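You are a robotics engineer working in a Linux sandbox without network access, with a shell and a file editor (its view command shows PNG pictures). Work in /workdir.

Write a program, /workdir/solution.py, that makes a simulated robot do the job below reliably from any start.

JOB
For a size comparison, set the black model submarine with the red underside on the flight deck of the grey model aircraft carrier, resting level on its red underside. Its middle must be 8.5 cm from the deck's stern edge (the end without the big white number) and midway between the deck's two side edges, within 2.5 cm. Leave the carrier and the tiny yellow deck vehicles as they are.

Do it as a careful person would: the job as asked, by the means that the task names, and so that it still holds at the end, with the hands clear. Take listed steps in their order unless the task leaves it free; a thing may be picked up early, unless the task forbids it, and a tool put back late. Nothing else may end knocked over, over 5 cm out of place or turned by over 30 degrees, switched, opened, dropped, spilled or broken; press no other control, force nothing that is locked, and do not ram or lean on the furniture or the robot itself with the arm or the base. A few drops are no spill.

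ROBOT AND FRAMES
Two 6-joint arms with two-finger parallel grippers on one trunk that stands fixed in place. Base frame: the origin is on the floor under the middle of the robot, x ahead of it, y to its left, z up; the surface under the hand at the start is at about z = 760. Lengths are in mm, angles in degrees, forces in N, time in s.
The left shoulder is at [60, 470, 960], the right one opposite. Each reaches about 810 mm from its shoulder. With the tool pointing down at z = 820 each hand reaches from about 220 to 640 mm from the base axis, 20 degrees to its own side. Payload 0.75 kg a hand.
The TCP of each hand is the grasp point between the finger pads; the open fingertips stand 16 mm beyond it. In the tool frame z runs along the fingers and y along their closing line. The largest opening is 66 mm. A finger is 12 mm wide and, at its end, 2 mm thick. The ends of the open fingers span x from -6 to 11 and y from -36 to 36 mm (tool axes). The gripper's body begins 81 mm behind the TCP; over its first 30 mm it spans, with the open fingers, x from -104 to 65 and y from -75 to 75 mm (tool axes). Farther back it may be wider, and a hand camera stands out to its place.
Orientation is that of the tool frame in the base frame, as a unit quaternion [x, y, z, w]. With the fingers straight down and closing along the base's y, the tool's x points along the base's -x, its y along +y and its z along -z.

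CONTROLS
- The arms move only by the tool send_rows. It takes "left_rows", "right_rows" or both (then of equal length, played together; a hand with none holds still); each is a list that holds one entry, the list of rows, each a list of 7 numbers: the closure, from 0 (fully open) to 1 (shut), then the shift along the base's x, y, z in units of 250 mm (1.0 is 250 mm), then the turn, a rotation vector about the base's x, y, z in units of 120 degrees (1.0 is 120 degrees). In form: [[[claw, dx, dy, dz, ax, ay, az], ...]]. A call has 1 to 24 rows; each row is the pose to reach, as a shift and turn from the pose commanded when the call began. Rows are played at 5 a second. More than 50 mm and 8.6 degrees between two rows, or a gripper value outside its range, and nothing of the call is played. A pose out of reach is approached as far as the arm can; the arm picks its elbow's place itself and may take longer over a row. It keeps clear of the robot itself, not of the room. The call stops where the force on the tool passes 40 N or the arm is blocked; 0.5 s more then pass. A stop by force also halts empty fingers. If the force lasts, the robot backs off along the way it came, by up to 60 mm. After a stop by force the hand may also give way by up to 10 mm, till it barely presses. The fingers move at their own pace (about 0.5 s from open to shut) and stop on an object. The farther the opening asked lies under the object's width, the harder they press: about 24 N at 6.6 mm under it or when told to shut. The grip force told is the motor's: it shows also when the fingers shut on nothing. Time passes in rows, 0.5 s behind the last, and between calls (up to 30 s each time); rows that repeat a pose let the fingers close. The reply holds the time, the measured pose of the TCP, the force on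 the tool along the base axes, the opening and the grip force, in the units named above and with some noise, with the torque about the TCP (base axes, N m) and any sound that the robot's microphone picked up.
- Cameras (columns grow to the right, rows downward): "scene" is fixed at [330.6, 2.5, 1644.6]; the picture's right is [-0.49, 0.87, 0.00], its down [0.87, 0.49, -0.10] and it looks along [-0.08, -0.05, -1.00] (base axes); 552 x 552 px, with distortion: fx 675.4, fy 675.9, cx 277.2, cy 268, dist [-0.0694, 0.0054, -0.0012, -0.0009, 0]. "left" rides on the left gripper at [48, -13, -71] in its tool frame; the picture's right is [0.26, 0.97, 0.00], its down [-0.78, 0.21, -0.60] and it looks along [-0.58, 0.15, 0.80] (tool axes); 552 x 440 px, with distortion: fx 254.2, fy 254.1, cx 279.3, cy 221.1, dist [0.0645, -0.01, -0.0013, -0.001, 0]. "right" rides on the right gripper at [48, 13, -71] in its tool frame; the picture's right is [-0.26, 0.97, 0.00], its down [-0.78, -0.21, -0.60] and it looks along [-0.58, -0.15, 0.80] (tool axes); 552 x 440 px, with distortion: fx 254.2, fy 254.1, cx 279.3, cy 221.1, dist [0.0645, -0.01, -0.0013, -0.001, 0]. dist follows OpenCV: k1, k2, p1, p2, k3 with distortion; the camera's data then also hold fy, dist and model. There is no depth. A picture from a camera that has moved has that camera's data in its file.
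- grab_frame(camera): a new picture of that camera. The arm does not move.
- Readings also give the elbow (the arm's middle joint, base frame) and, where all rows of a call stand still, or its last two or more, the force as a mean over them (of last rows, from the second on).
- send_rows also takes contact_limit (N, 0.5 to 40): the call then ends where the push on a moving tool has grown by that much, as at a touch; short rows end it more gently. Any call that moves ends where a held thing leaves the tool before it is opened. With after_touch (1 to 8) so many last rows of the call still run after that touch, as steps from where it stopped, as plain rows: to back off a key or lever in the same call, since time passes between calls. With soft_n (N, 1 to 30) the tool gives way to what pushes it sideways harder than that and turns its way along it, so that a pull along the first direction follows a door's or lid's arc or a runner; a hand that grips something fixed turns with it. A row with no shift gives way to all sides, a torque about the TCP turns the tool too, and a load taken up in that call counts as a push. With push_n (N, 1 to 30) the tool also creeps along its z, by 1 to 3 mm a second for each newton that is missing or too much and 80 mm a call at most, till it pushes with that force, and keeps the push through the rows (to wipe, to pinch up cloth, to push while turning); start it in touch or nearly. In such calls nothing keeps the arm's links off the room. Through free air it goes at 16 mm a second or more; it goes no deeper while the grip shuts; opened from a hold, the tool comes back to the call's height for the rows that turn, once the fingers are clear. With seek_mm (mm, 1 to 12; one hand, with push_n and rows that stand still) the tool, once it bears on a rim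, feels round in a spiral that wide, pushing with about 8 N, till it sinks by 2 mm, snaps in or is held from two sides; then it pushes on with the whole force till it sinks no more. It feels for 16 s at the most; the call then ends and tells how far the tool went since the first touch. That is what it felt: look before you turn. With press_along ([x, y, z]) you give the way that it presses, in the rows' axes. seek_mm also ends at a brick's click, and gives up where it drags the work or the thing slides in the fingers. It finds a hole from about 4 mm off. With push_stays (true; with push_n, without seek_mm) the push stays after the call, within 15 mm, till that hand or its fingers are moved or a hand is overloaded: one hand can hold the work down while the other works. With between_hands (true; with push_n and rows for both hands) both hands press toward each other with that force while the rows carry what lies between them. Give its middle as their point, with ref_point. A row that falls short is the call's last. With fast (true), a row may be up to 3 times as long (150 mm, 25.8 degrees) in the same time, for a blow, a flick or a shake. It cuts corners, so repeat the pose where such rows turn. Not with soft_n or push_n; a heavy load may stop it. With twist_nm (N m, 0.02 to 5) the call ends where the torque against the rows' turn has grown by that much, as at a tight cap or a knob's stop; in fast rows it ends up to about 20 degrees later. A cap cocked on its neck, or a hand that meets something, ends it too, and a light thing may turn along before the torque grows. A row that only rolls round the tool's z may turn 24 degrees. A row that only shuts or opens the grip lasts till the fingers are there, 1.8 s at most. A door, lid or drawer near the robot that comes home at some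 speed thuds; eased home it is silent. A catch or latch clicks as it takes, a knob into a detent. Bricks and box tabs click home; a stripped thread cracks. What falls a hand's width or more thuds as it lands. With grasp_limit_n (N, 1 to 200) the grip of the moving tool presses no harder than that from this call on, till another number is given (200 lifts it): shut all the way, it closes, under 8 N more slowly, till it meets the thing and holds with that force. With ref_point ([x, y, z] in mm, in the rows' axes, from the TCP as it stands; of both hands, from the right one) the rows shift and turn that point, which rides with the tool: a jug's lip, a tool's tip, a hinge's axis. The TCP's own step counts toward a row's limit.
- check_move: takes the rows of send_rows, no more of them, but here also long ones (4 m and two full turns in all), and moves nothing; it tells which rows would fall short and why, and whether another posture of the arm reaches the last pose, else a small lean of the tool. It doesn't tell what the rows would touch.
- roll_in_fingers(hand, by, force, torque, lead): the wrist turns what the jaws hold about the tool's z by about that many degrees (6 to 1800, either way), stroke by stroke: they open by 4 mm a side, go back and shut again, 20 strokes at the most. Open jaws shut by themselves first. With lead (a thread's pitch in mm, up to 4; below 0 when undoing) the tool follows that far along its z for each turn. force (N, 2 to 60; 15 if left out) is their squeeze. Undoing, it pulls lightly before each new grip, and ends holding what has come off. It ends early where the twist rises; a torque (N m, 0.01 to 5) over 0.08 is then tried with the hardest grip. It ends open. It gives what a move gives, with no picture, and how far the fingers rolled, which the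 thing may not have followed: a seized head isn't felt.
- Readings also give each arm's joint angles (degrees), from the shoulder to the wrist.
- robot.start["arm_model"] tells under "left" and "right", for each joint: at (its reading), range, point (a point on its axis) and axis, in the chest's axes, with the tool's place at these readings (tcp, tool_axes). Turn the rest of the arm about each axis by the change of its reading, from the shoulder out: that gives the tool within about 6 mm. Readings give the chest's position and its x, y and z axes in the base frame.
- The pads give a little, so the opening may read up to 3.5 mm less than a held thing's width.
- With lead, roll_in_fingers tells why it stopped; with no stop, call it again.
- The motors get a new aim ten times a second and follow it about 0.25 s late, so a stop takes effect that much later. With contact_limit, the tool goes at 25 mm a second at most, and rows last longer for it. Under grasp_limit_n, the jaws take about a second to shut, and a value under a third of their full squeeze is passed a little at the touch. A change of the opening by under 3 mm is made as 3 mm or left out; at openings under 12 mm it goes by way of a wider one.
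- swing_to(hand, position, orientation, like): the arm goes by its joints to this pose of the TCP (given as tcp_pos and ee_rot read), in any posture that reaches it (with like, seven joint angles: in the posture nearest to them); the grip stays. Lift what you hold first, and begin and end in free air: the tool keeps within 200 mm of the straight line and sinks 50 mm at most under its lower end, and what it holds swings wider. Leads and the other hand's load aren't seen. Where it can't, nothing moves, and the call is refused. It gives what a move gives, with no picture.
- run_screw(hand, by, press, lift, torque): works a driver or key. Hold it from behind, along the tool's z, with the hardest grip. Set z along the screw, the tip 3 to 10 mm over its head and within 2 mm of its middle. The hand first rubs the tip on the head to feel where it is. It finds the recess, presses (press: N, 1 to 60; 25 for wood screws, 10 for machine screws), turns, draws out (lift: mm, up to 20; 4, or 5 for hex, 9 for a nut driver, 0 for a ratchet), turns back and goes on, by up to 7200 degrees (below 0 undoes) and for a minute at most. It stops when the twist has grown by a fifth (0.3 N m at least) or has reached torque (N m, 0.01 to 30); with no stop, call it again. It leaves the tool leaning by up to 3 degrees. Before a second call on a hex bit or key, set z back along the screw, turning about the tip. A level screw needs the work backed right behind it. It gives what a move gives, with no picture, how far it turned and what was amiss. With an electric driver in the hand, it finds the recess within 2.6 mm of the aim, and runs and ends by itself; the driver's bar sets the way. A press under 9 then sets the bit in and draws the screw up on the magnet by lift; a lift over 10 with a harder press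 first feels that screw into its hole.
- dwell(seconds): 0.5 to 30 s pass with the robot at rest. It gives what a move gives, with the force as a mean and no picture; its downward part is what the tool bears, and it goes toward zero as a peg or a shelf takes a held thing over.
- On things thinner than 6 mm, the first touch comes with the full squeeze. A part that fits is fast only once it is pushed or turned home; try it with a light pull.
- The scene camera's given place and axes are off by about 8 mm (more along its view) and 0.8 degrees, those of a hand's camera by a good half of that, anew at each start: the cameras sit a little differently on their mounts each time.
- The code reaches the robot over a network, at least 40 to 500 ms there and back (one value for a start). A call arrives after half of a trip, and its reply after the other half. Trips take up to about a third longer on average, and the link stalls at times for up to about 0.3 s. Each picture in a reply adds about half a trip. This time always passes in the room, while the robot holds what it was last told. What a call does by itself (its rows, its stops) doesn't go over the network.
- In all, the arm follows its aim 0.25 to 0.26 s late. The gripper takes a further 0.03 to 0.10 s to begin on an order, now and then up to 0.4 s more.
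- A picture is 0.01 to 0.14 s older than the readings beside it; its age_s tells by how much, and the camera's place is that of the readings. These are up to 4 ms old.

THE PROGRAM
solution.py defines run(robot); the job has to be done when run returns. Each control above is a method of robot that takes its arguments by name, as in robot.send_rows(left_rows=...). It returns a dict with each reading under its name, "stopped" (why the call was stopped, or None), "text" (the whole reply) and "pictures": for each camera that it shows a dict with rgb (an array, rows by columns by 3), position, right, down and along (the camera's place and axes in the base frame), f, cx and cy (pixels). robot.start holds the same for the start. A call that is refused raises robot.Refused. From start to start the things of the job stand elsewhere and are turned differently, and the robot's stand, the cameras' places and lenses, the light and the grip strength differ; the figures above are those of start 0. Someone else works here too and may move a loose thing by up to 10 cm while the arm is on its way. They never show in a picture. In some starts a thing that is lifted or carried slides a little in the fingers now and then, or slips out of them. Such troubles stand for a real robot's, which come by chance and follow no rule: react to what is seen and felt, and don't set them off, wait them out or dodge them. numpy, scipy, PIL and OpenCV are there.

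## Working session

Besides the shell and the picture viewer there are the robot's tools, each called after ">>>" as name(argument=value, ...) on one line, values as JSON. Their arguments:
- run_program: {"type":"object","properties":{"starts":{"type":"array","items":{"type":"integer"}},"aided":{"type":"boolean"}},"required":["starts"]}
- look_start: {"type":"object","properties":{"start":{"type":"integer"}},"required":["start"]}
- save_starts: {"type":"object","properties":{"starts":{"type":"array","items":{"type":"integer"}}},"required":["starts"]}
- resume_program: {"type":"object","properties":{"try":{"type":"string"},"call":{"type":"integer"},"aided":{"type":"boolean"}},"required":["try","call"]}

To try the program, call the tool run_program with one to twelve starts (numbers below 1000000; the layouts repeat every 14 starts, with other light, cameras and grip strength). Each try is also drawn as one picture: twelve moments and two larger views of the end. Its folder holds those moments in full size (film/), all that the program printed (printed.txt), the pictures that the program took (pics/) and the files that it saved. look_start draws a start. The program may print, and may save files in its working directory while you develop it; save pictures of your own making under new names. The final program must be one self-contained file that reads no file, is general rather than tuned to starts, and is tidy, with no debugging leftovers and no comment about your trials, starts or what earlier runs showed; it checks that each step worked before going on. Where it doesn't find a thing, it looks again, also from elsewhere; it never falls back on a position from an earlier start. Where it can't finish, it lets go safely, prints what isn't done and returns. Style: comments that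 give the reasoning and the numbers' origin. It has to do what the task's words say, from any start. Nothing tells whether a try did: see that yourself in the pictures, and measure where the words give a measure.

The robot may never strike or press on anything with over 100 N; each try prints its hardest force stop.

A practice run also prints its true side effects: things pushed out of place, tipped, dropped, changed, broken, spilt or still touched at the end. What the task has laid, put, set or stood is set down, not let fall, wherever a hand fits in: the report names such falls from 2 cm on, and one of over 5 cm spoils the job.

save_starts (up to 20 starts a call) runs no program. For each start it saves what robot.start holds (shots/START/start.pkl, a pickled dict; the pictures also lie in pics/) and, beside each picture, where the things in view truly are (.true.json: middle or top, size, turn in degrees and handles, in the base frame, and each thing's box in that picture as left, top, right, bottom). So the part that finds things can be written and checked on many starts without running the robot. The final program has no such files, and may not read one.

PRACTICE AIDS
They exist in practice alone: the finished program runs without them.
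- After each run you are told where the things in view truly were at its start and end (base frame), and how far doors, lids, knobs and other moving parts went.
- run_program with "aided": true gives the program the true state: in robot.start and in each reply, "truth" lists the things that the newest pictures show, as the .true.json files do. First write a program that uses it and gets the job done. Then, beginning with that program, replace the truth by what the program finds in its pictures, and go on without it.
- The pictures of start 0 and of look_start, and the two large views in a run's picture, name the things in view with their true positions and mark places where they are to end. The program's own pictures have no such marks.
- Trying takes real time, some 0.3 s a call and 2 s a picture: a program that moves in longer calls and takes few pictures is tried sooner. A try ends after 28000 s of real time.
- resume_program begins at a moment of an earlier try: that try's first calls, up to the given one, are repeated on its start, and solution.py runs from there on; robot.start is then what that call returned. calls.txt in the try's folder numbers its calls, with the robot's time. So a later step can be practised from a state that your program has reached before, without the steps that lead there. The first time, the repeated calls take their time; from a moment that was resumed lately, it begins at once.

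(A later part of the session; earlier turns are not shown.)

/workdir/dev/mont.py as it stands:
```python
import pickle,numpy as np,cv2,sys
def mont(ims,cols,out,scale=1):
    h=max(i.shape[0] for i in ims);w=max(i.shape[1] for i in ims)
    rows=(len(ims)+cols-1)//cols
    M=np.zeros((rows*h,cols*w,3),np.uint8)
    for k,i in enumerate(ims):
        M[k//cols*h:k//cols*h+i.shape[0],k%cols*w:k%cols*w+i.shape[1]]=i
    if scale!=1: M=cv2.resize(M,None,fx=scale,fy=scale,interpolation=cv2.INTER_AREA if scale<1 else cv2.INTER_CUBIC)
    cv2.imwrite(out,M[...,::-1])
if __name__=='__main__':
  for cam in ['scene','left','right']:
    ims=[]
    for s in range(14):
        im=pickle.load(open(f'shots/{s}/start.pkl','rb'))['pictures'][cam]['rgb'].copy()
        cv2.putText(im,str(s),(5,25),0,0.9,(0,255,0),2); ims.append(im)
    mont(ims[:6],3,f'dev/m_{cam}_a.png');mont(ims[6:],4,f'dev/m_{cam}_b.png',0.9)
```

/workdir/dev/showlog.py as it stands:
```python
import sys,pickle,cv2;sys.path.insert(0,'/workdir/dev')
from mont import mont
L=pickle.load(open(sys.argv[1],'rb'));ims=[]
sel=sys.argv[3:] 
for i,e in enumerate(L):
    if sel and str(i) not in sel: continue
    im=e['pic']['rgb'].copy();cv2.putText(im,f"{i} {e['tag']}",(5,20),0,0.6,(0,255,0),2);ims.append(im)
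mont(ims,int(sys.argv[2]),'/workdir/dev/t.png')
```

>>> run_program(starts=[25,27,28,29,30,31,32,33,34,35,36,37], aided=true)

```text
start 25: the program ran to its end; ended at 216 s after 96 calls; force stops 0; side effects: none; picture: runs/015_start25/film.png
truly, at the start (base frame, mm): model submarine middle [336.0, -32.0, 777.0], turned 90.0 degrees; aft flight deck top [512.0, 35.0, 842.0], turned 90.0 degrees; tiny tow tractor middle [511.0, -188.0, 847.0], turned 90.0 degrees; tiny fire truck middle [524.0, -222.0, 849.0], turned 90.0 degrees; tiny tow tractor middle [528.0, -194.0, 847.0], turned 90.0 degrees; sprue stub middle [522.0, -232.0, 848.0], turned 90.0 degrees; sprue stub middle [530.0, -202.0, 844.0], turned 90.0 degrees; tiny crash crane middle [527.0, -138.0, 852.0], turned 90.0 degrees; model aircraft carrier middle [514.0, -154.0, 856.0], turned 90.0 degrees; wooden display base middle [499.0, -169.0, 775.0], turned 90.0 degrees; ship nameplate middle [584.0, -157.0, 786.0], turned 90.0 degrees; tiny wide-winged bomber middle [602.0, -170.0, 788.0], turned 90.0 degrees; history plaque middle [574.0, -311.0, 786.0], turned 90.0 degrees; tiny swept-wing attack jet middle [605.0, -228.0, 786.0], turned 89.0 degrees; tiny mid-size delta jet middle [605.0, -259.0, 786.0], turned 90.0 degrees; aircraft sprue middle [626.0, -206.0, 778.0], turned 90.0 degrees
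truly, at the end (base frame, mm): model submarine middle [511.0, 36.0, 859.0], turned 88.0 degrees; aft flight deck top [512.0, 35.0, 842.0], turned 90.0 degrees; turntable platter middle [460.0, -665.0, 810.0], turned to -0.0 degrees (shut 0.0, open 360.0); display turntable middle [484.0, -665.0, 775.0], turned 90.0 degrees; turntable switch middle [563.0, -675.0, 795.0], slid to 0.0 (shut 0.0, open 10.0); mixer cup middle [425.0, -895.0, 821.0], turned to -0.0 degrees (shut 0.0, open 360.0); dial middle [630.0, 460.0, 808.0], turned to 0.0 degrees (shut 0.0, open 355.0)
truly, parts that move: turntable platter turns from 0 (shut) to 360 (open) degrees: -0 at the start, -0 to -0 on the way, -0 at the end; dial turns from 0 (shut) to 355 (open) degrees: 0 at the start, 0 to 0 on the way, 0 at the end; booklet cover turns from 0 (shut) to 180 (open) degrees: -0 at the start, -0 to -0 on the way, -0 at the end; turntable switch slides from 0 (shut) to 10 (open) mm: 0 at the start, 0 to 0 on the way, 0 at the end; mixer cup turns from 0 (shut) to 360 (open) degrees: -0 at the start, -0 to -0 on the way, -0 at the end
Done: the submarine rests on the aft flight deck.

start 27: the program ran to its end; ended at 166 s after 67 calls; force stops 0; side effects: none; picture: runs/015_start27/film.png
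truly, at the start (base frame, mm): model submarine middle [370.0, 9.0, 777.0], turned 90.0 degrees; aft flight deck top [512.0, -15.0, 842.0], turned 90.0 degrees; tiny tow tractor middle [511.0, -238.0, 847.0], turned 90.0 degrees; tiny crash crane middle [527.0, -188.0, 852.0], turned 90.0 degrees; tiny tow tractor middle [528.0, -244.0, 847.0], turned 90.0 degrees; tiny fire truck middle [524.0, -272.0, 849.0], turned 90.0 degrees; sprue stub middle [530.0, -252.0, 844.0], turned 90.0 degrees; model aircraft carrier middle [514.0, -204.0, 856.0], turned 90.0 degrees; sprue stub middle [522.0, -282.0, 848.0], turned 90.0 degrees; wooden display base middle [499.0, -219.0, 775.0], turned 90.0 degrees; tiny wide-winged bomber middle [602.0, -220.0, 788.0], turned 90.0 degrees; history plaque middle [574.0, -361.0, 786.0], turned 90.0 degrees; aircraft sprue middle [626.0, -256.0, 778.0], turned 90.0 degrees; sanding stick middle [619.0, -252.0, 761.0], turned 90.0 degrees; plain dark runner middle [627.0, -249.0, 765.0], turned 90.0 degrees; tiny folded-wing radar plane middle [645.0, -203.0, 772.0], turned 90.0 degrees
truly, at the end (base frame, mm): model submarine middle [513.0, -14.0, 859.0], turned 89.0 degrees; aft flight deck top [512.0, -15.0, 842.0], turned 90.0 degrees; turntable platter middle [460.0, -715.0, 810.0], turned to -0.0 degrees (shut 0.0, open 360.0); display turntable middle [484.0, -715.0, 775.0], turned 90.0 degrees; turntable switch middle [563.0, -725.0, 795.0], slid to 0.0 (shut 0.0, open 10.0); sprue stub middle [522.0, -282.0, 848.0], turned 90.0 degrees; tiny fire truck middle [524.0, -272.0, 849.0], turned 90.0 degrees
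truly, parts that move: turntable platter turns from 0 (shut) to 360 (open) degrees: -0 at the start, -0 to -0 on the way, -0 at the end; dial turns from 0 (shut) to 355 (open) degrees: 0 at the start, 0 to 0 on the way, 0 at the end; turntable switch slides from 0 (shut) to 10 (open) mm: 0 at the start, 0 to 0 on the way, 0 at the end; booklet cover turns from 0 (shut) to 180 (open) degrees: -0 at the start, -0 to -0 on the way, -0 at the end
Done: the submarine rests on the aft flight deck.

start 28: the program ran to its end; ended at 160 s after 61 calls; force stops 0; side effects: none; picture: runs/015_start28/film.png
truly, at the start (base frame, mm): model submarine middle [299.0, -15.0, 777.0], turned 90.0 degrees; aft flight deck top [462.0, -15.0, 842.0], turned 90.0 degrees; tiny crash crane middle [477.0, -188.0, 852.0], turned 90.0 degrees; model aircraft carrier middle [464.0, -204.0, 856.0], turned 90.0 degrees; tiny tow tractor middle [461.0, -238.0, 847.0], turned 90.0 degrees; tiny tow tractor middle [478.0, -244.0, 847.0], turned 90.0 degrees; wooden display base middle [449.0, -219.0, 775.0], turned 90.0 degrees; short dark pinned offcut middle [563.0, -25.0, 764.0], turned 90.0 degrees; sprue stub middle [586.0, -127.0, 762.0], turned 90.0 degrees; aircraft sprue middle [576.0, -256.0, 778.0], turned 90.0 degrees; tiny folded-wing radar plane middle [595.0, -203.0, 772.0], turned 90.0 degrees; sprue stub middle [599.0, -124.0, 762.0], turned 90.0 degrees; thick dark runner with an end pin middle [569.0, 12.0, 765.0], turned 90.0 degrees; dark T-shaped runner middle [579.0, -5.0, 765.0], turned 90.0 degrees; sprue corner middle [603.0, -63.0, 762.0], turned 90.0 degrees; tiny narrow delta jet middle [603.0, -236.0, 769.0], turned 90.0 degrees
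truly, at the end (base frame, mm): model submarine middle [462.0, -12.0, 859.0], turned 90.0 degrees; aft flight deck top [462.0, -15.0, 842.0], turned 90.0 degrees; turntable platter middle [410.0, -715.0, 810.0], turned to -0.0 degrees (shut 0.0, open 360.0); display turntable middle [434.0, -715.0, 775.0], turned 90.0 degrees; turntable switch middle [513.0, -725.0, 795.0], slid to 0.0 (shut 0.0, open 10.0); tiny tow tractor middle [461.0, -238.0, 847.0], turned 90.0 degrees; tiny tow tractor middle [478.0, -244.0, 847.0], turned 90.0 degrees
truly, parts that move: dial turns from 0 (shut) to 355 (open) degrees: 0 at the start, 0 to 0 on the way, 0 at the end; booklet cover turns from 0 (shut) to 180 (open) degrees: -0 at the start, -0 to -0 on the way, -0 at the end; turntable platter turns from 0 (shut) to 360 (open) degrees: -0 at the start, -0 to -0 on the way, -0 at the end; turntable switch slides from 0 (shut) to 10 (open) mm: 0 at the start, 0 to 0 on the way, 0 at the end
Done: the submarine rests on the aft flight deck.

start 29: the program ran to its end; ended at 130 s after 56 calls; force stops 0; side effects: none; picture: runs/015_start29/film.png
truly, at the start (base frame, mm): model submarine middle [343.0, 159.0, 777.0], turned 135.0 degrees; aft flight deck top [373.0, 351.0, 842.0], turned 135.0 degrees; tiny crash crane middle [506.0, 239.0, 852.0], turned 135.0 degrees; plain light sprue rod middle [397.0, 481.0, 764.0], turned 135.0 degrees; thick dark runner with an end pin middle [429.0, 447.0, 765.0], turned 135.0 degrees; model aircraft carrier middle [508.0, 219.0, 856.0], turned 135.0 degrees; light runner with three pins middle [415.0, 479.0, 765.0], turned 135.0 degrees; dark T-shaped runner middle [449.0, 441.0, 765.0], turned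 135.0 degrees; long light runner with a short branch middle [440.0, 468.0, 765.0], turned 135.0 degrees; thin dark sprue rod middle [437.0, 487.0, 764.0], turned 138.0 degrees; long light runner with a long branch middle [452.0, 471.0, 765.0], turned 135.0 degrees; short light pinned offcut middle [460.0, 459.0, 764.0], turned 135.0 degrees; stubby thick light offcut middle [440.0, 493.0, 765.0], turned 135.0 degrees; thin dark sprue rod middle [455.0, 476.0, 764.0], turned 135.0 degrees; sprue corner middle [506.0, 418.0, 762.0], turned 135.0 degrees; booklet cover middle [436.0, 534.0, 763.0], turned to -0.0 degrees (shut 0.0, open 180.0)
truly, at the end (base frame, mm): model submarine middle [370.0, 353.0, 859.0], turned 135.0 degrees; aft flight deck top [373.0, 351.0, 842.0], turned 135.0 degrees; plain light sprue rod middle [397.0, 481.0, 764.0], turned 135.0 degrees; light runner with three pins middle [415.0, 479.0, 765.0], turned 135.0 degrees; booklet cover middle [436.0, 534.0, 763.0], turned to -0.0 degrees (shut 0.0, open 180.0); instruction booklet middle [436.0, 534.0, 761.0], turned 134.0 degrees; stubby thick light offcut middle [440.0, 493.0, 765.0], turned 135.0 degrees; thin dark sprue rod middle [437.0, 487.0, 764.0], turned 138.0 degrees; dial middle [156.0, 735.0, 808.0], turned to 0.0 degrees (shut 0.0, open 355.0); long light runner with a short branch middle [440.0, 468.0, 765.0], turned 135.0 degrees; thick dark runner with an end pin middle [429.0, 447.0, 765.0], turned 135.0 degrees; long light runner with a long branch middle [452.0, 471.0, 765.0], turned 135.0 degrees; thin dark sprue rod middle [455.0, 476.0, 764.0], turned 135.0 degrees; very thin light sprue rod middle [445.0, 454.0, 764.0], turned 135.0 degrees; short light pinned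 offcut middle [460.0, 459.0, 764.0], turned 135.0 degrees; dark T-shaped runner middle [449.0, 441.0, 765.0], turned 135.0 degrees
truly, parts that move: booklet cover turns from 0 (shut) to 180 (open) degrees: -0 at the start, -0 to -0 on the way, -0 at the end; dial turns from 0 (shut) to 355 (open) degrees: 0 at the start, 0 to 0 on the way, 0 at the end
Done: the submarine rests on the aft flight deck.

start 30: the program ran to its end; ended at 669 s after 208 calls; force stops 0; side effects: none; picture: runs/015_start30/film.png
truly, at the start (base frame, mm): model submarine middle [391.0, -162.0, 777.0], turned 90.0 degrees; aft flight deck top [562.0, -15.0, 842.0], turned 90.0 degrees; sprue stub middle [572.0, -282.0, 848.0], turned 90.0 degrees; tiny fire truck middle [574.0, -272.0, 849.0], turned 90.0 degrees; tiny tow tractor middle [561.0, -238.0, 847.0], turned 90.0 degrees; tiny tow tractor middle [578.0, -244.0, 847.0], turned 90.0 degrees; sprue stub middle [580.0, -252.0, 844.0], turned 90.0 degrees; tiny crash crane middle [577.0, -188.0, 852.0], turned 90.0 degrees; model aircraft carrier middle [564.0, -204.0, 856.0], turned 90.0 degrees; wooden display base middle [549.0, -219.0, 775.0], turned 90.0 degrees; history plaque middle [624.0, -361.0, 786.0], turned 90.0 degrees; aircraft sprue middle [676.0, -256.0, 778.0], turned 90.0 degrees; sanding stick middle [669.0, -252.0, 761.0], turned 90.0 degrees; plain dark runner middle [677.0, -249.0, 765.0], turned 90.0 degrees; tiny wide delta jet middle [700.0, -310.0, 768.0], turned 90.0 degrees; dark runner with a side branch middle [688.0, -255.0, 762.0], turned 90.0 degrees
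truly, at the end (base frame, mm): model submarine middle [405.0, -67.0, 777.0], turned 96.0 degrees; aft flight deck top [562.0, -15.0, 842.0], turned 90.0 degrees; turntable platter middle [510.0, -715.0, 810.0], turned to -0.0 degrees (shut 0.0, open 360.0); display turntable middle [534.0, -715.0, 775.0], turned 90.0 degrees
truly, parts that move: turntable platter turns from 0 (shut) to 360 (open) degrees: -0 at the start, -0 to -0 on the way, -0 at the end; dial turns from 0 (shut) to 355 (open) degrees: 0 at the start, 0 to 0 on the way, 0 at the end; booklet cover turns from 0 (shut) to 180 (open) degrees: -0 at the start, -0 to -0 on the way, -0 at the end; turntable switch slides from 0 (shut) to 10 (open) mm: 0 at the start, 0 to 0 on the way, 0 at the end
Trouble: the submarine slipped out of the fingers.
Trouble: the submarine does not stay in one place.
Trouble: the left camera does not see both deck and fingertips.
Trouble: the left camera does not see both deck and fingertips.
Trouble: no hand can take the submarine where it lies.
Trouble: the left camera does not see both deck and fingertips.
Trouble: the left camera does not see both deck and fingertips.
Not done: the left camera does not see both deck and fingertips.

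start 31: the program ran to its end; ended at 183 s after 74 calls; force stops 0; side effects: none; picture: runs/015_start31/film.png
truly, at the start (base frame, mm): model submarine middle [346.0, 49.0, 777.0], turned 90.0 degrees; aft flight deck top [512.0, 35.0, 842.0], turned 90.0 degrees; tiny tow tractor middle [511.0, -188.0, 847.0], turned 90.0 degrees; model aircraft carrier middle [514.0, -154.0, 856.0], turned 90.0 degrees; tiny crash crane middle [527.0, -138.0, 852.0], turned 90.0 degrees; tiny tow tractor middle [528.0, -194.0, 847.0], turned 90.0 degrees; tiny fire truck middle [524.0, -222.0, 849.0], turned 90.0 degrees; sprue stub middle [530.0, -202.0, 844.0], turned 90.0 degrees; sprue stub middle [522.0, -232.0, 848.0], turned 90.0 degrees; wooden display base middle [499.0, -169.0, 775.0], turned 90.0 degrees; tiny wide-winged bomber middle [602.0, -170.0, 788.0], turned 90.0 degrees
truly, at the end (base frame, mm): model submarine middle [517.0, 35.0, 859.0], turned 90.0 degrees; aft flight deck top [512.0, 35.0, 842.0], turned 90.0 degrees; turntable platter middle [460.0, -665.0, 810.0], turned to -0.0 degrees (shut 0.0, open 360.0); display turntable middle [484.0, -665.0, 775.0], turned 90.0 degrees; turntable switch middle [563.0, -675.0, 795.0], slid to 0.0 (shut 0.0, open 10.0); mixer cup middle [425.0, -895.0, 821.0], turned to -0.0 degrees (shut 0.0, open 360.0)
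truly, parts that move: turntable platter turns from 0 (shut) to 360 (open) degrees: -0 at the start, -0 to -0 on the way, -0 at the end; turntable switch slides from 0 (shut) to 10 (open) mm: 0 at the start, 0 to 0 on the way, 0 at the end; dial turns from 0 (shut) to 355 (open) degrees: 0 at the start, 0 to 0 on the way, 0 at the end; booklet cover turns from 0 (shut) to 180 (open) degrees: -0 at the start, -0 to -0 on the way, -0 at the end; mixer cup turns from 0 (shut) to 360 (open) degrees: -0 at the start, -0 to -0 on the way, -0 at the end
Done: the submarine rests on the aft flight deck.

start 32: the program ran to its end; ended at 148 s after 56 calls; force stops 0; side effects: none; picture: runs/015_start32/film.png
truly, at the start (base frame, mm): model submarine middle [300.0, 157.0, 777.0], turned 135.0 degrees; aft flight deck top [373.0, 351.0, 842.0], turned 135.0 degrees; tiny tow tractor middle [530.0, 193.0, 847.0], turned 135.0 degrees; tiny fire truck middle [563.0, 178.0, 849.0], turned 135.0 degrees; model aircraft carrier middle [508.0, 219.0, 856.0], turned 135.0 degrees; tiny tow tractor middle [546.0, 200.0, 847.0], turned 135.0 degrees; plain light sprue rod middle [397.0, 481.0, 764.0], turned 135.0 degrees; tiny crash crane middle [506.0, 239.0, 852.0], turned 135.0 degrees; light runner with three pins middle [415.0, 479.0, 765.0], turned 135.0 degrees; wooden display base middle [508.0, 199.0, 775.0], turned 135.0 degrees; thick dark runner with an end pin middle [429.0, 447.0, 765.0], turned 135.0 degrees; thin dark sprue rod middle [437.0, 487.0, 764.0], turned 138.0 degrees; stubby thick light offcut middle [440.0, 493.0, 765.0], turned 135.0 degrees; long light runner with a short branch middle [440.0, 468.0, 765.0], turned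 135.0 degrees; booklet cover middle [436.0, 534.0, 763.0], turned to -0.0 degrees (shut 0.0, open 180.0); instruction booklet middle [436.0, 534.0, 761.0], turned 134.0 degrees
truly, at the end (base frame, mm): model submarine middle [372.0, 360.0, 859.0], turned 135.0 degrees; aft flight deck top [373.0, 351.0, 842.0], turned 135.0 degrees; plain light sprue rod middle [397.0, 481.0, 764.0], turned 135.0 degrees; light runner with three pins middle [415.0, 479.0, 765.0], turned 135.0 degrees; booklet cover middle [436.0, 534.0, 763.0], turned to -0.0 degrees (shut 0.0, open 180.0); instruction booklet middle [436.0, 534.0, 761.0], turned 134.0 degrees; stubby thick light offcut middle [440.0, 493.0, 765.0], turned 135.0 degrees; thin dark sprue rod middle [437.0, 487.0, 764.0], turned 138.0 degrees; long light runner with a short branch middle [440.0, 468.0, 765.0], turned 135.0 degrees; thick dark runner with an end pin middle [429.0, 447.0, 765.0], turned 135.0 degrees; long light runner with a long branch middle [452.0, 471.0, 765.0], turned 135.0 degrees; thin dark sprue rod middle [455.0, 476.0, 764.0], turned 135.0 degrees; very thin light sprue rod middle [445.0, 454.0, 764.0], turned 135.0 degrees; dark T-shaped runner middle [449.0, 441.0, 765.0], turned 135.0 degrees; short light pinned offcut middle [460.0, 459.0, 764.0], turned 135.0 degrees; short dark pinned offcut middle [451.0, 416.0, 764.0], turned 135.0 degrees
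truly, parts that move: booklet cover turns from 0 (shut) to 180 (open) degrees: -0 at the start, -0 to -0 on the way, -0 at the end; dial turns from 0 (shut) to 355 (open) degrees: 0 at the start, 0 to 0 on the way, 0 at the end
Done: the submarine rests on the aft flight deck.

start 33: the program ran to its end; ended at 452 s after 114 calls; force stops 0; side effects: none; picture: runs/015_start33/film.png
truly, at the start (base frame, mm): model submarine middle [387.0, -15.0, 777.0], turned 90.0 degrees; aft flight deck top [562.0, -15.0, 842.0], turned 90.0 degrees; model aircraft carrier middle [564.0, -204.0, 856.0], turned 90.0 degrees; tiny tow tractor middle [561.0, -238.0, 847.0], turned 90.0 degrees; tiny crash crane middle [577.0, -188.0, 852.0], turned 90.0 degrees; tiny fire truck middle [574.0, -272.0, 849.0], turned 90.0 degrees; wooden display base middle [549.0, -219.0, 775.0], turned 90.0 degrees
truly, at the end (base frame, mm): model submarine middle [387.0, -15.0, 777.0], turned 90.0 degrees; aft flight deck top [562.0, -15.0, 842.0], turned 90.0 degrees; turntable platter middle [510.0, -715.0, 810.0], turned to -0.0 degrees (shut 0.0, open 360.0); display turntable middle [534.0, -715.0, 775.0], turned 90.0 degrees
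truly, parts that move: dial turns from 0 (shut) to 355 (open) degrees: 0 at the start, 0 to 0 on the way, 0 at the end; turntable platter turns from 0 (shut) to 360 (open) degrees: -0 at the start, -0 to -0 on the way, -0 at the end; booklet cover turns from 0 (shut) to 180 (open) degrees: -0 at the start, -0 to -0 on the way, -0 at the end
Trouble: no hand can take the submarine where it lies.
Trouble: the left camera does not see both deck and fingertips.
Trouble: the left camera does not see both deck and fingertips.
Trouble: the left camera does not see both deck and fingertips.
Trouble: the left camera does not see both deck and fingertips.
Trouble: the left camera does not see both deck and fingertips.
Trouble: the left camera does not see both deck and fingertips.
Not done: the left camera does not see both deck and fingertips.

start 34: the program ran to its end; ended at 1288 s after 281 calls; force stops 0; side effects: submarine broken; picture: runs/015_start34/film.png
truly, at the start (base frame, mm): model submarine middle [371.0, -109.0, 777.0], turned 90.0 degrees; aft flight deck top [512.0, -15.0, 842.0], turned 90.0 degrees; tiny tow tractor middle [511.0, -238.0, 847.0], turned 90.0 degrees; tiny fire truck middle [524.0, -272.0, 849.0], turned 90.0 degrees; tiny tow tractor middle [528.0, -244.0, 847.0], turned 90.0 degrees; sprue stub middle [522.0, -281.0, 848.0], turned 90.0 degrees; tiny crash crane middle [527.0, -188.0, 852.0], turned 90.0 degrees; model aircraft carrier middle [514.0, -204.0, 856.0], turned 90.0 degrees; wooden display base middle [500.0, -219.0, 775.0], turned 90.0 degrees; plain light sprue rod middle [621.0, 60.0, 764.0], turned 90.0 degrees; thick dark runner with an end pin middle [619.0, 13.0, 765.0], turned 90.0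 degrees; light runner with three pins middle [632.0, 45.0, 765.0], turned 90.0 degrees; dark T-shaped runner middle [629.0, -5.0, 765.0], turned 90.0 degrees; ship nameplate middle [584.0, -206.0, 786.0], turned 90.0 degrees; long light runner with a short branch middle [642.0, 20.0, 765.0], turned 90.0 degrees; thin dark sprue rod middle [653.0, 36.0, 764.0], turned 93.0 degrees
truly, at the end (base frame, mm): model submarine middle [-6105.0, 848.0, -59983.0], turned 90.0 degrees; aft flight deck top [512.0, -15.0, 842.0], turned 90.0 degrees; turntable platter middle [460.0, -715.0, 810.0], turned to -0.0 degrees (shut 0.0, open 360.0); display turntable middle [484.0, -715.0, 775.0], turned 90.0 degrees; tiny fire truck middle [524.0, -272.0, 849.0], turned 90.0 degrees; history plaque middle [574.0, -361.0, 786.0], turned 90.0 degrees
truly, parts that move: turntable platter turns from 0 (shut) to 360 (open) degrees: -0 at the start, -0 to -0 on the way, -0 at the end; booklet cover turns from 0 (shut) to 180 (open) degrees: -0 at the start, -0 to -0 on the way, -0 at the end
Trouble: the fingers have not caught the submarine.
Trouble: the submarine is not seen.
Trouble: the submarine is not seen.
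Trouble: the submarine is not seen.
Trouble: the submarine is not seen.
Trouble: the submarine is not seen.
Trouble: the submarine is not seen.
Not done: the submarine is not seen.

start 35: the program ran to its end; ended at 231 s after 118 calls; force stops 0; side effects: none; picture: runs/015_start35/film.png
truly, at the start (base frame, mm): model submarine middle [338.0, -88.0, 777.0], turned 90.0 degrees; aft flight deck top [512.0, 35.0, 842.0], turned 90.0 degrees; tiny tow tractor middle [511.0, -188.0, 847.0], turned 90.0 degrees; tiny crash crane middle [527.0, -138.0, 852.0], turned 90.0 degrees; model aircraft carrier middle [514.0, -154.0, 856.0], turned 90.0 degrees; tiny tow tractor middle [528.0, -194.0, 847.0], turned 90.0 degrees; tiny fire truck middle [524.0, -222.0, 849.0], turned 90.0 degrees; sprue stub middle [522.0, -232.0, 848.0], turned 90.0 degrees; wooden display base middle [499.0, -169.0, 775.0], turned 90.0 degrees; ship nameplate middle [584.0, -157.0, 786.0], turned 90.0 degrees; thick dark runner with an end pin middle [619.0, 62.0, 765.0], turned 90.0 degrees; plain light sprue rod middle [621.0, 109.0, 764.0], turned 90.0 degrees; tiny wide-winged bomber middle [602.0, -170.0, 788.0], turned 90.0 degrees; light runner with three pins middle [632.0, 95.0, 765.0], turned 90.0 degrees; dark T-shaped runner middle [629.0, 45.0, 765.0], turned 90.0 degrees; tiny swept-wing attack jet middle [605.0, -228.0, 786.0], turned 89.0 degrees
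truly, at the end (base frame, mm): model submarine middle [514.0, 35.0, 859.0], turned 90.0 degrees; aft flight deck top [513.0, 35.0, 842.0], turned 89.0 degrees; turntable platter middle [460.0, -665.0, 810.0], turned to -0.0 degrees (shut 0.0, open 360.0); display turntable middle [484.0, -665.0, 775.0], turned 90.0 degrees; turntable switch middle [563.0, -675.0, 795.0], slid to 0.0 (shut 0.0, open 10.0); mixer cup middle [425.0, -895.0, 821.0], turned to -0.0 degrees (shut 0.0, open 360.0)
truly, parts that move: turntable platter turns from 0 (shut) to 360 (open) degrees: -0 at the start, -0 to -0 on the way, -0 at the end; turntable switch slides from 0 (shut) to 10 (open) mm: 0 at the start, 0 to 0 on the way, 0 at the end; booklet cover turns from 0 (shut) to 180 (open) degrees: -0 at the start, -0 to -0 on the way, -0 at the end; mixer cup turns from 0 (shut) to 360 (open) degrees: -0 at the start, -0 to -0 on the way, -0 at the end
Trouble: the submarine lies 4 mm off, rolled by 10 degrees.
Done: the submarine rests on the aft flight deck.

start 36: the program ran to its end; ended at 186 s after 79 calls; force stops 0; side effects: none; picture: runs/015_start36/film.png
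truly, at the start (base frame, mm): model submarine middle [304.0, 178.0, 777.0], turned 135.0 degrees; aft flight deck top [337.0, 387.0, 842.0], turned 135.0 degrees; plain light sprue rod middle [362.0, 516.0, 764.0], turned 135.0 degrees; light runner with three pins middle [380.0, 514.0, 765.0], turned 135.0 degrees; thick dark runner with an end pin middle [394.0, 482.0, 765.0], turned 135.0 degrees; long light runner with a short branch middle [404.0, 504.0, 765.0], turned 135.0 degrees; dark T-shaped runner middle [413.0, 477.0, 765.0], turned 135.0 degrees; very thin light sprue rod middle [410.0, 489.0, 764.0], turned 135.0 degrees; thin dark sprue rod middle [401.0, 523.0, 764.0], turned 138.0 degrees; short dark pinned offcut middle [416.0, 451.0, 764.0], turned 135.0 degrees; stubby thick light offcut middle [405.0, 529.0, 765.0], turned 135.0 degrees; long light runner with a long branch middle [417.0, 507.0, 765.0], turned 135.0 degrees; short light pinned offcut middle [424.0, 494.0, 764.0], turned 135.0 degrees; thin dark sprue rod middle [420.0, 511.0, 764.0], turned 135.0 degrees; short thin dark sprue rod middle [445.0, 478.0, 764.0], turned 135.0 degrees; booklet cover middle [401.0, 570.0, 763.0], turned to -0.0 degrees (shut 0.0, open 180.0)
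truly, at the end (base frame, mm): model submarine middle [374.0, 414.0, 859.0], turned 126.0 degrees; aft flight deck top [368.0, 410.0, 842.0], turned 126.0 degrees; plain light sprue rod middle [362.0, 516.0, 764.0], turned 135.0 degrees; light runner with three pins middle [380.0, 514.0, 765.0], turned 135.0 degrees; stubby thick light offcut middle [405.0, 529.0, 765.0], turned 135.0 degrees; thin dark sprue rod middle [401.0, 523.0, 764.0], turned 138.0 degrees; booklet cover middle [401.0, 570.0, 763.0], turned to -0.0 degrees (shut 0.0, open 180.0); instruction booklet middle [401.0, 570.0, 761.0], turned 134.0 degrees; long light runner with a short branch middle [404.0, 504.0, 765.0], turned 135.0 degrees; thick dark runner with an end pin middle [394.0, 482.0, 765.0], turned 135.0 degrees; long light runner with a long branch middle [417.0, 507.0, 765.0], turned 135.0 degrees; thin dark sprue rod middle [420.0, 511.0, 764.0], turned 135.0 degrees; very thin light sprue rod middle [410.0, 489.0, 764.0], turned 135.0 degrees; dark T-shaped runner middle [413.0, 477.0, 765.0], turned 135.0 degrees; short light pinned offcut middle [424.0, 494.0, 764.0], turned 135.0 degrees; short thin dark sprue rod middle [445.0, 478.0, 764.0], turned 135.0 degrees
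truly, parts that move: booklet cover turns from 0 (shut) to 180 (open) degrees: -0 at the start, -0 to -0 on the way, -0 at the end
Done: the submarine rests on the aft flight deck.

start 37: the program ran to its end; ended at 163 s after 70 calls; force stops 0; side effects: none; picture: runs/015_start37/film.png
truly, at the start (base frame, mm): model submarine middle [302.0, -21.0, 777.0], turned 90.0 degrees; aft flight deck top [462.0, -15.0, 842.0], turned 90.0 degrees; tiny tow tractor middle [461.0, -238.0, 847.0], turned 90.0 degrees; tiny crash crane middle [477.0, -188.0, 852.0], turned 90.0 degrees; tiny tow tractor middle [478.0, -244.0, 847.0], turned 90.0 degrees; tiny fire truck middle [474.0, -272.0, 849.0], turned 90.0 degrees; sprue stub middle [480.0, -252.0, 844.0], turned 90.0 degrees; model aircraft carrier middle [464.0, -204.0, 856.0], turned 90.0 degrees; sprue stub middle [472.0, -282.0, 848.0], turned 90.0 degrees; wooden display base middle [449.0, -219.0, 775.0], turned 90.0 degrees; aircraft sprue middle [576.0, -256.0, 778.0], turned 90.0 degrees; history plaque middle [524.0, -361.0, 786.0], turned 90.0 degrees; sanding stick middle [569.0, -252.0, 761.0], turned 90.0 degrees; tiny folded-wing radar plane middle [595.0, -203.0, 772.0], turned 90.0 degrees; sprue stub middle [592.0, -165.0, 762.0], turned 90.0 degrees; tiny narrow delta jet middle [603.0, -236.0, 769.0], turned 90.0 degrees
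truly, at the end (base frame, mm): model submarine middle [462.0, -13.0, 859.0], turned 90.0 degrees; aft flight deck top [462.0, -15.0, 842.0], turned 90.0 degrees; turntable platter middle [410.0, -715.0, 810.0], turned to -0.0 degrees (shut 0.0, open 360.0); display turntable middle [434.0, -715.0, 775.0], turned 90.0 degrees; turntable switch middle [513.0, -725.0, 795.0], slid to 0.0 (shut 0.0, open 10.0); tiny fire truck middle [474.0, -272.0, 849.0], turned 90.0 degrees; dial middle [580.0, 410.0, 808.0], turned to 0.0 degrees (shut 0.0, open 355.0); history plaque middle [524.0, -361.0, 786.0], turned 90.0 degrees; masking tape middle [600.0, 550.0, 772.0], turned 90.0 degrees; kitchen timer middle [580.0, 410.0, 777.0], turned 90.0 degrees
truly, parts that move: turntable switch slides from 0 (shut) to 10 (open) mm: 0 at the start, 0 to 0 on the way, 0 at the end; booklet cover turns from 0 (shut) to 180 (open) degrees: -0 at the start, -0 to -0 on the way, -0 at the end; dial turns from 0 (shut) to 355 (open) degrees: 0 at the start, 0 to 0 on the way, 0 at the end; turntable platter turns from 0 (shut) to 360 (open) degrees: -0 at the start, -0 to -0 on the way, -0 at the end
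Done: the submarine rests on the aft flight deck.
```

```bash
cd /workdir; python3 dev/brief.py runs/015_start34 | cut -c1-200 | sed -n 9,22p; grep -n "GRIP\|push\|TROUBLE" runs/015_start34/notes.txt | head -4; sed -n 15,62p runs/015_start34/notes.txt | cut -c1-215 | sed 's/  */ /g'
```

```text
  12.6 PLAN left turn 0 pitch 35 along -20 lean 5 open 28 depth 6.5 -> 0 [94.8 -141.1 -73.0] -0.0   P0 371 -109 777 y90 t0 | 512 -15 842 y90
  53.9 PLAN left turn 0 pitch 35 along -20 lean 5 open 28 depth 6.5 -> 0 [94.8 -141.1 -73.0] -0.0 
  90.6 push -0.99 height -0.6 misses 1.17 1.18 0.42 0.41 -0.87 -0.04
  93.9 TROUBLE the fingers have not caught the submarine 
  145.3 PLAN left turn 0 pitch 30 along -20 lean 0 open 34 depth 6.5 -> 0 [98.8 -145.1 -73.0] 0.0   P10 -6105 848 -59983 y90 t15 | 512 -15 842 y90
  190.8 PLAN left turn 0 pitch 40 along -20 lean 0 open 28 depth 6.5 -> 0 [98.8 -145.1 -73.0] 0.0 
    199.2 spot 0.57 0 [372.0 -101.7 767.7] [-90.6 0.1 -0.0] moved [3.4 1.5 -1.4] P12 -6105 848 -59983 y90 t15 | 512 -15 842 y90
    207.9 spot 0.54 0 [366.8 -106.0 771.0] [-88.1 -0.1 -0.0] moved [-29.0 -181.2 -80.1] P13 -6105 848 -59983 y90 t15 | 512 -15 842 y90
    217.4 spot 0.57 0 [370.6 -100.8 767.8] [-90.7 0.1 0.0] moved [-23.6 -36.0 -83.2] P14 -6105 848 -59983 y90 t15 | 512 -15 842 y90
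    255.3 spot 0.53 0 [365.9 -107.9 766.7] [-89.8 0.3 0.0] moved [-28.1 -177.7 -84.2] P16 -6105 848 -59983 y90 t15 | 512 -15 842 y90
    265.7 spot 0.56 0 [368.4 -108.3 767.4] [-90.6 1.0 0.0] moved [-24.0 -38.1 -83.5] P17 -6105 848 -59983 y90 t15 | 512 -15 842 y90
    275.5 spot 0.57 0 [368.0 -112.5 761.8] [-91.1 0.3 0.1] moved [-22.7 97.7 -89.1] P18 -6105 848 -59983 y90 t15 | 512 -15 842 y90
    285.5 spot 0.31 0 [386.0 -348.1 854.2] [-89.6 0.1 0.0] moved [-3.1 2.0 3.3] P19 -6105 848 -59983 y90 t15 | 512 -15 842 y90
    295.6 spot 0.23 0 [379.9 -481.9 770.5] [-89.7 -0.2 0.0] moved [-7.5 8.2 -80.4] P20 -6105 848 -59983 y90 t15 | 512 -15 842 y90
41: 90.6 push -0.99 height -0.6
44: 93.9 TROUBLE the fingers have not caught the submarine
99:295.6 TROUBLE the submarine is not seen
152:493.4 TROUBLE the submarine is not seen
 60.1 opening 28 28.2 0.0 None
 63.3 go left [353.0 -78.0 976.0] miss [-1.2 1.9 -0.3 -0.2 0.7 -0.2] None [ 15.5 -23.7 2.7] [ 58.3 34.4 62.3 16.8 50.1 140.3] 28.2
 63.3 PIC 2 left [([371.0, -109.0, 777.0], 90.0, 0), ([512.0, -15.0, 842.0], 90.0, None)]
 63.3 spot 1.0 3 [373.6 -98.1 768.8] [-90.2 -1.2 0.0] moved [ 1.7 -0.3 -0.2]
 66.8 go left [363.0 -78.0 888.0] miss [ 0.8 -5.1 -4.1 0.4 0.2 -0.4] None [ 2.2 -3.6 6.7] [ 56.5 38.6 71.6 24.8 38.3 128.8] 28.2
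 68.2 go left [363.0 -78.0 888.0] miss [-0.1 2.2 -0.7 -0.0 -0.2 0.1] None [-13.2 19.3 0.0] [ 56.8 40.6 68.6 24.2 39.9 129.5] 28.2
 68.2 PIC 3 left [([371.0, -109.0, 777.0], 90.0, 0), ([512.0, -15.0, 842.0], 90.0, None)]
 68.2 spot 1.0 3 [ 373.3 -100.2 769.2] [-90.3 -0.9 -0.7] moved [-0.3 -2.1 0.4]
 71.5 go left [368.0 -80.0 833.0] miss [ 3.1 -2.8 2.3 -0.2 -0.4 0.1] None [-2.3 1.5 5.8] [ 56.4 45.3 71.4 28.8 33.5 123.6] 28.2
 71.5 PIC 4 left [([371.0, -109.0, 777.0], 90.0, 0), ([512.0, -15.0, 842.0], 90.0, None)]
 71.5 spot 1.0 3 [ 373.4 -101.2 769.0] [-90.3 -0.3 -0.5] moved [ 0.1 -1.0 -0.2]
 74.7 go left [371.0 -81.0 803.0] miss [-0.5 -0.5 -2.3 0.1 0.5 0.0] None [-12.0 17.7 5.0] [ 56.2 48.8 70.2 30.6 30.8 120.8] 28.2
 74.7 PIC 5 left [([371.0, -109.0, 777.0], 90.0, 0), ([512.0, -15.0, 842.0], 90.0, None)]
 74.7 spot 1.0 3 [ 373.4 -101.4 769.0] [-90.3 -0.1 -0.4] moved [-0.1 -0.2 0.0]
 78.0 PIC 6 left [([371.0, -109.0, 777.0], 90.0, 0), ([512.0, -15.0, 842.0], 90.0, None)]
 78.0 spot 1.0 3 [ 373.7 -101.4 769.2] [-90.2 -0.2 -0.8] moved [ 0.4 -0.0 0.2]
 81.6 lower 4.85 left -0.92 sent 5.47 lead [-0.1 0.9 -0.5 -0.1 -0.1 0.3]
 82.8 relaxed -0.82
 82.8 PIC 7 left [([371.0, -109.0, 777.0], 90.0, 0), ([512.0, -15.0, 842.0], 90.0, None)]
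 82.8 spot 1.0 3 [ 373.5 -101.7 769.1] [-90.3 -0.3 -1.0] moved [-0.2 -0.3 -0.1]
 82.8 miss 1.17
 85.1 miss 1.18
 86.7 miss 0.42
 87.9 miss 0.41
 89.5 miss -0.87
 90.6 miss -0.04
 90.6 push -0.99 height -0.6
 92.5 opening 0 17.6 6.9 None
 93.9 opening 0 10.2 31.2 None
 93.9 TROUBLE the fingers have not caught the submarine
 93.9 PIC 8 left [([-6105.0, 848.0, -59983.0], 90.0, 15), ([512.0, -15.0, 842.0], 90.0, None)]
 97.0 go left [357.0 -83.0 967.0] miss [-4.0 5.7 7.7 -0.6 -0.2 0.1] None [-0.6 1.9 -9.9] [ 57.4 38.6 58.1 19.6 52.1 136.5] 10.2
100.0 opening 30.0 30.4 0.0 None
113.0 go left [ 300.0 560.0 1080.0] miss [ 0.4 -1.2 -20.4 1.0 -2.7 -0.1] None [12.5 3.9 5.9] [-20.3 -16.9 100.1 0.6 98.6 -22.0] 30.4
113.0 PIC 9 scene [([-6105.0, 848.0, -59983.0], 90.0, 15), ([512.0, -15.0, 842.0], 90.0, None)]
113.0 scene deck [506.1 5.4 842.0] -90.56 sub 0.28 [360.0 -92.0 769.0] -88.0
113.0 scene deck [506.1 5.4 842.0] -90.56 sub 0.28 [358.9 -92.1 769.0] -90.56
141.1 go right [ 130.0 -620.0 1130.0] miss [-0.9 -2.8 -2.4 -0.9 1.0 0.2] None [ 4.6 -8.4 7.9] [-65.8 -34.5 106.8 1.3 108.1 -65.2] 65.9
145.3 go left [ 130.0 620.0 1130.0] miss [ 1.7 2.6 -1.9 0.1 0.8 0.2] None [5.9 8.4 8.0] [-65.5 -34.9 107.0 1.4 106.5 -67.3] 30.4
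145.3 PIC 10 scene [([-6105.0, 848.0, -59983.0], 90.0, 15), ([512.0, -15.0, 842.0], 90.0, None)]
145.3 scene deck [506.1 5.4 842.0] -90.56 sub 0.29 [360.0 -92.0 769.0] -88.0
145.3 scene deck [506.1 5.4 842.0] -90.56 sub 0.27 [358.9 -92.1 769.0] -90.56
145.3 PLAN left turn 0 pitch 30 along -20 lean 0 open 34 depth 6.5 -> 0 [ 98.8 -145.1 -73.0] 0.0
171.8 go right [ 300.0 -560.0 1080.0] miss [-4.3 -0.3 3.5 -0.7 -0.6 -0.6] None [-10.6 3.3 -6.0] [-20.6 -18.1 105.7 0.5 93.2 -21.2] 65.9
173.9 opening 40 40.6 0.0 None
189.5 go left [480.0 45.0 977.0] miss [-0.8 -2.0 14.2 -1.8 -1.1 0.3] None [-21.9 17.7 -3.8] [ 38.0 40.0 52.6 24.9 70.7 121.3] 40.6
190.8 go left [480.0 45.0 977.0] miss [-1.1 0.0 5.8 -0.6 -0.4 -0.1] None [ 22.1 -16.4 2.1] [ 38.0 39.1 53.0 25.5 69.9 121.3] 40.6
190.8 PIC 11 left [([-6105.0, 848.0, -59983.0], 90.0, 15), ([512.0, -15.0, 842.0], 90.0, None)]
```

```bash
cd /workdir; python3 dev/showlog.py runs/015_start34/log.pkl 3 6 7 8 9 12 14; ls runs/015_start34; sed -n 20,36p runs/015_start34/calls.txt | cut -c1-260
```

```text
calls.txt
film
film.png
log.pkl
notes.txt
pics
printed.txt
solution.py
20 74.7 s send_rows
21 74.8 s grab_frame
22 78.0 s send_rows
23 78.1 s grab_frame
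24 80.5 s send_rows
25 81.6 s send_rows
26 82.8 s send_rows
27 82.9 s grab_frame
28 85.1 s send_rows
29 86.7 s send_rows
30 87.9 s send_rows
31 89.5 s send_rows
32 90.6 s send_rows
33 92.5 s send_rows
34 93.9 s send_rows
35 94.0 s grab_frame
36 97.0 s send_rows
```

View /workdir/dev/t.png

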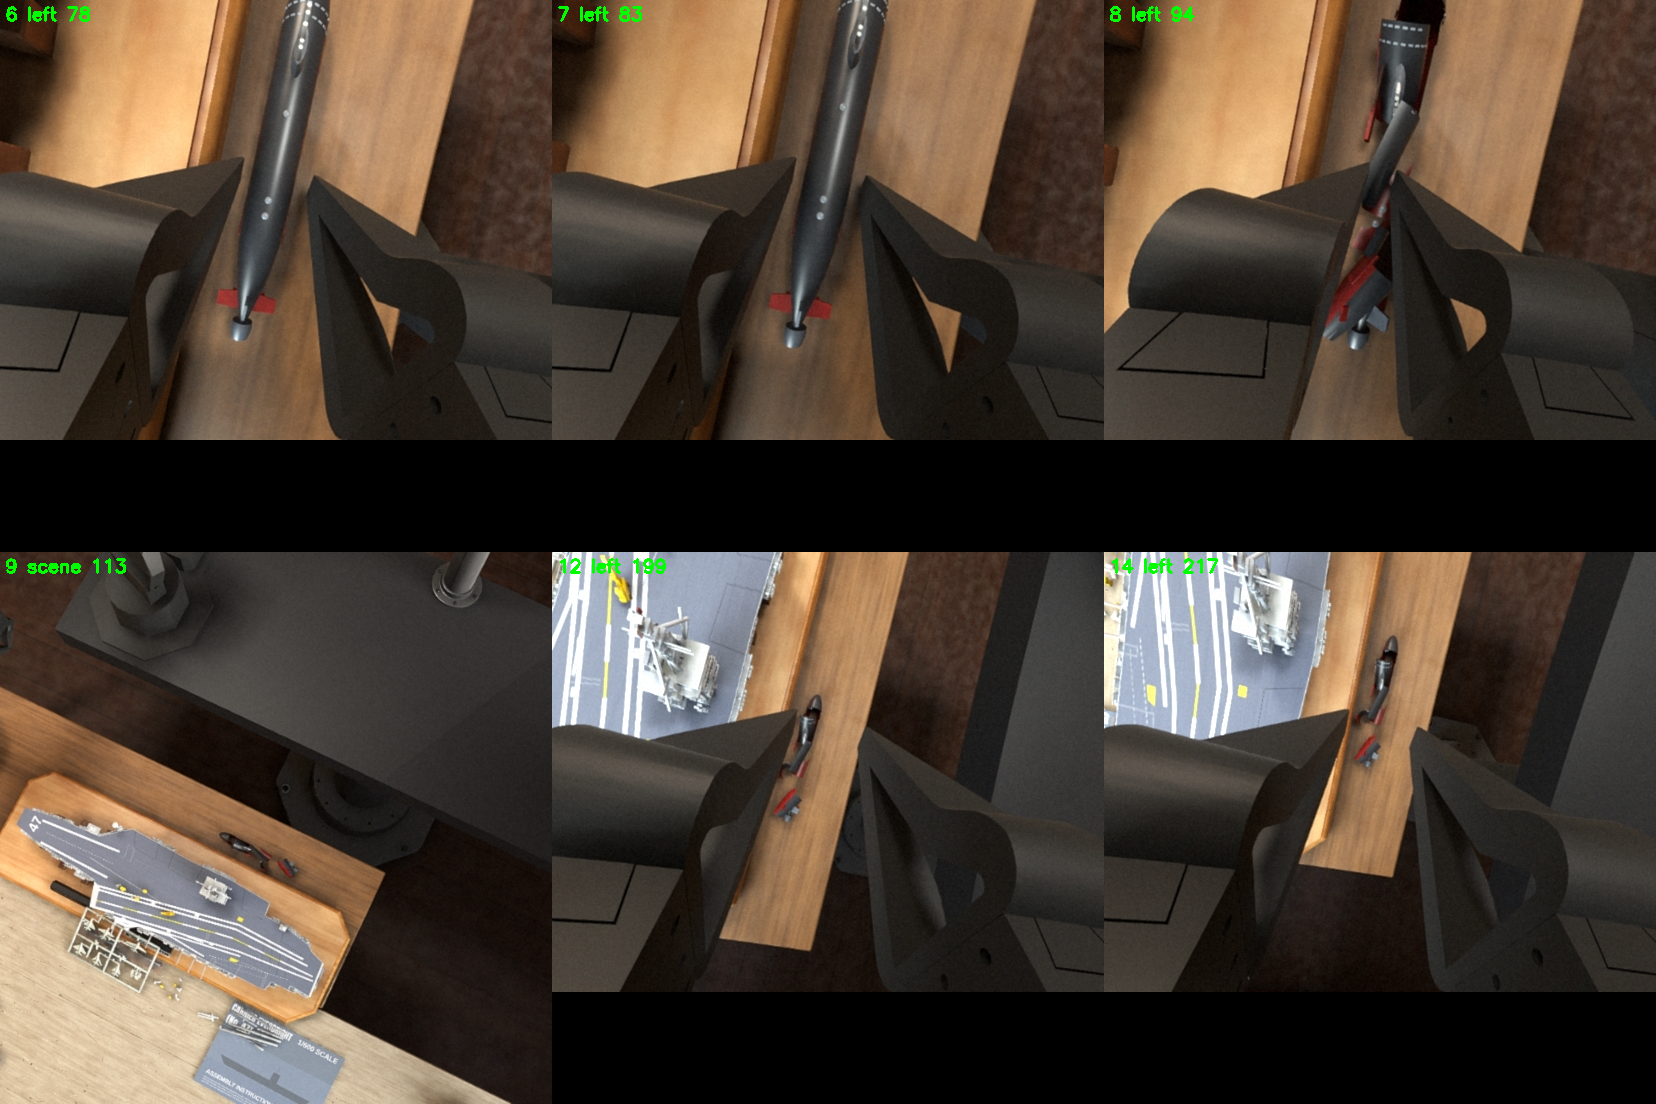

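```bash
cd /workdir; for r in runs/01[0345]_*; do echo -n "${r#runs/} "; grep "opening 0 " $r/notes.txt | awk '{printf "%s/%s ",$(NF-2),$(NF-1)}'; echo; done; python3 dev/brief.py runs/015_start30 | cut -c1-200 | sed -n 9,30p
```

```text
010_start0 17.6/6.0 17.1/23.2 17.8/4.5 17.1/23.0 17.8/4.0 17.1/23.8 17.8/5.3 17.1/22.9 17.8/3.8 17.1/24.1 
010_start3 17.8/4.7 17.2/21.1 17.8/5.8 17.2/21.3 17.9/3.4 17.2/21.2 17.8/4.7 17.2/21.2 
010_start7 17.6/7.1 17.0/30.8 
013_start0 17.6/6.4 17.1/23.4 
013_start2 17.6/7.2 16.9/32.3 
013_start3 17.8/3.7 17.2/20.5 
013_start7 17.8/5.5 17.0/29.8 17.6/6.1 17.0/31.4 17.6/7.2 17.0/30.6 17.6/7.1 17.0/30.8 
014_start20 17.6/6.5 17.2/27.0 
014_start21 17.6/6.7 16.8/33.2 
014_start22 17.6/7.3 17.0/30.5 
014_start23 17.7/7.3 16.8/33.3 
014_start24 18.0/3.5 17.1/23.9 
014_start25 17.6/7.0 16.9/33.6 
014_start26 17.9/3.7 17.2/29.8 
014_start27 17.6/6.8 16.8/32.4 17.9/3.2 17.2/29.7 
015_start25 18.1/3.3 16.9/30.3 17.6/6.6 16.9/33.1 17.8/6.8 17.1/32.7 17.9/6.6 17.2/33.4 17.9/6.6 17.2/33.3 
015_start27 17.6/7.0 16.8/32.5 
015_start28 17.6/7.1 16.9/32.9 
015_start29 17.6/6.8 16.9/28.9 
015_start30 16.5/4.8 15.8/28.8 
015_start31 17.9/4.1 17.1/22.3 
015_start32 17.6/6.8 16.9/33.4 
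015_start33 
015_start34 17.6/6.9 10.2/31.2 
015_start35 17.6/6.3 17.2/21.7 17.9/4.2 17.2/20.6 
015_start36 17.8/3.2 17.2/20.2 17.8/3.9 17.2/22.3 17.8/3.4 17.2/20.1 
015_start37 17.6/5.2 17.0/26.9 
  11.2 PLAN left turn 0 pitch 40 along -20 lean 10 open 40 depth 3.8 -> 10 [148.0 -175.0 -73.0] 0.0   P0 391 -162 777 y90 t0 | 562 -15 842 y90
  53.5 PLAN left turn 0 pitch 40 along -20 lean 15 open 34 depth 3.5 -> 15 [148.0 -175.0 -73.0] -0.0 
  70.7 PLAN left turn 0 pitch 40 along -20 lean 15 open 34 depth 3.5 -> 15 [149.3 -184.1 -72.3] -0.0 
  114.2 push 0.45 height 4.26 misses 2.34 1.1 0.55 0.75 1.09 0.77 0.45
  118.8 GRIP wanted 0 got -3.32 in tool [1.6 -0.6 23.4] jump [0.9 -1.5 -0.7]   P13 395 -162 778 y90 t8 | 562 -15 842 y90
  129.3 go left [418.0 4.0 801.0] miss [5.8 25.2 -7.3 0.3 -0.4 0.3] stopped in row 11 (left hand): the held thing left the tool; the commanded pose is n   P15 390 -158 792 y92 t9 | 562 -15 842 y90
  129.3 TROUBLE the submarine slipped out of the fingers 
  146.9 PLAN left turn 0 pitch 40 along -20 lean 0 open 40 depth 5.2 -> 5 [54.4 -156.4 -73.0] 0.0   P17 405 -67 777 y96 t24 | 562 -15 842 y90
  185.9 PLAN left turn 0 pitch 35 along 4 lean 0 open 40 depth 6.5 -> 0 [54.4 -156.4 -73.0] 0.0 
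  192.9 PLAN left turn 0 pitch 40 along 4 lean 5 open 40 depth 6.5 -> 0 [67.2 -151.7 -79.3] 0.0 
  202.4 PLAN left turn 0 pitch 35 along 4 lean 0 open 40 depth 6.5 -> 0 [60.5 -162.8 -80.2] 0.0 
  209.6 PLAN left turn 0 pitch 40 along 4 lean 5 open 40 depth 6.5 -> 0 [67.4 -151.8 -79.3] 0.0 
  219.4 PLAN left turn 0 pitch 35 along 4 lean 0 open 40 depth 6.5 -> 0 [60.2 -162.8 -80.2] 0.0 
  227.1 PLAN left turn 0 pitch 40 along 4 lean 5 open 40 depth 6.5 -> 0 [66.9 -152.7 -79.0] 0.0 
  237.2 PLAN left turn 0 pitch 35 along 4 lean 0 open 40 depth 6.5 -> 0 [60.3 -162.7 -80.2] 0.0 
  245.0 TROUBLE the submarine does not stay in one place 
  259.6 PLAN left turn 0 pitch 40 along -20 lean 0 open 40 depth 5.2 -> 5 [54.4 -156.4 -73.0] -0.0 
  302.4 PLAN right turn 180 pitch 20 along 4 lean 5 open 40 depth 6.5 -> 0 [54.4 -156.4 -73.0] -0.0 
  330.3 PLAN left turn 0 pitch 40 along -20 lean 0 open 40 depth 3.8 -> 10 [54.4 -156.4 -73.0] 0.0 
  365.5 TROUBLE the left camera does not see both deck and fingertips 
  378.4 PLAN left turn 0 pitch 40 along -20 lean 0 open 40 depth 5.2 -> 5 [54.4 -156.4 -73.0] 0.0 
  426.7 TROUBLE the left camera does not see both deck and fingertips 
```

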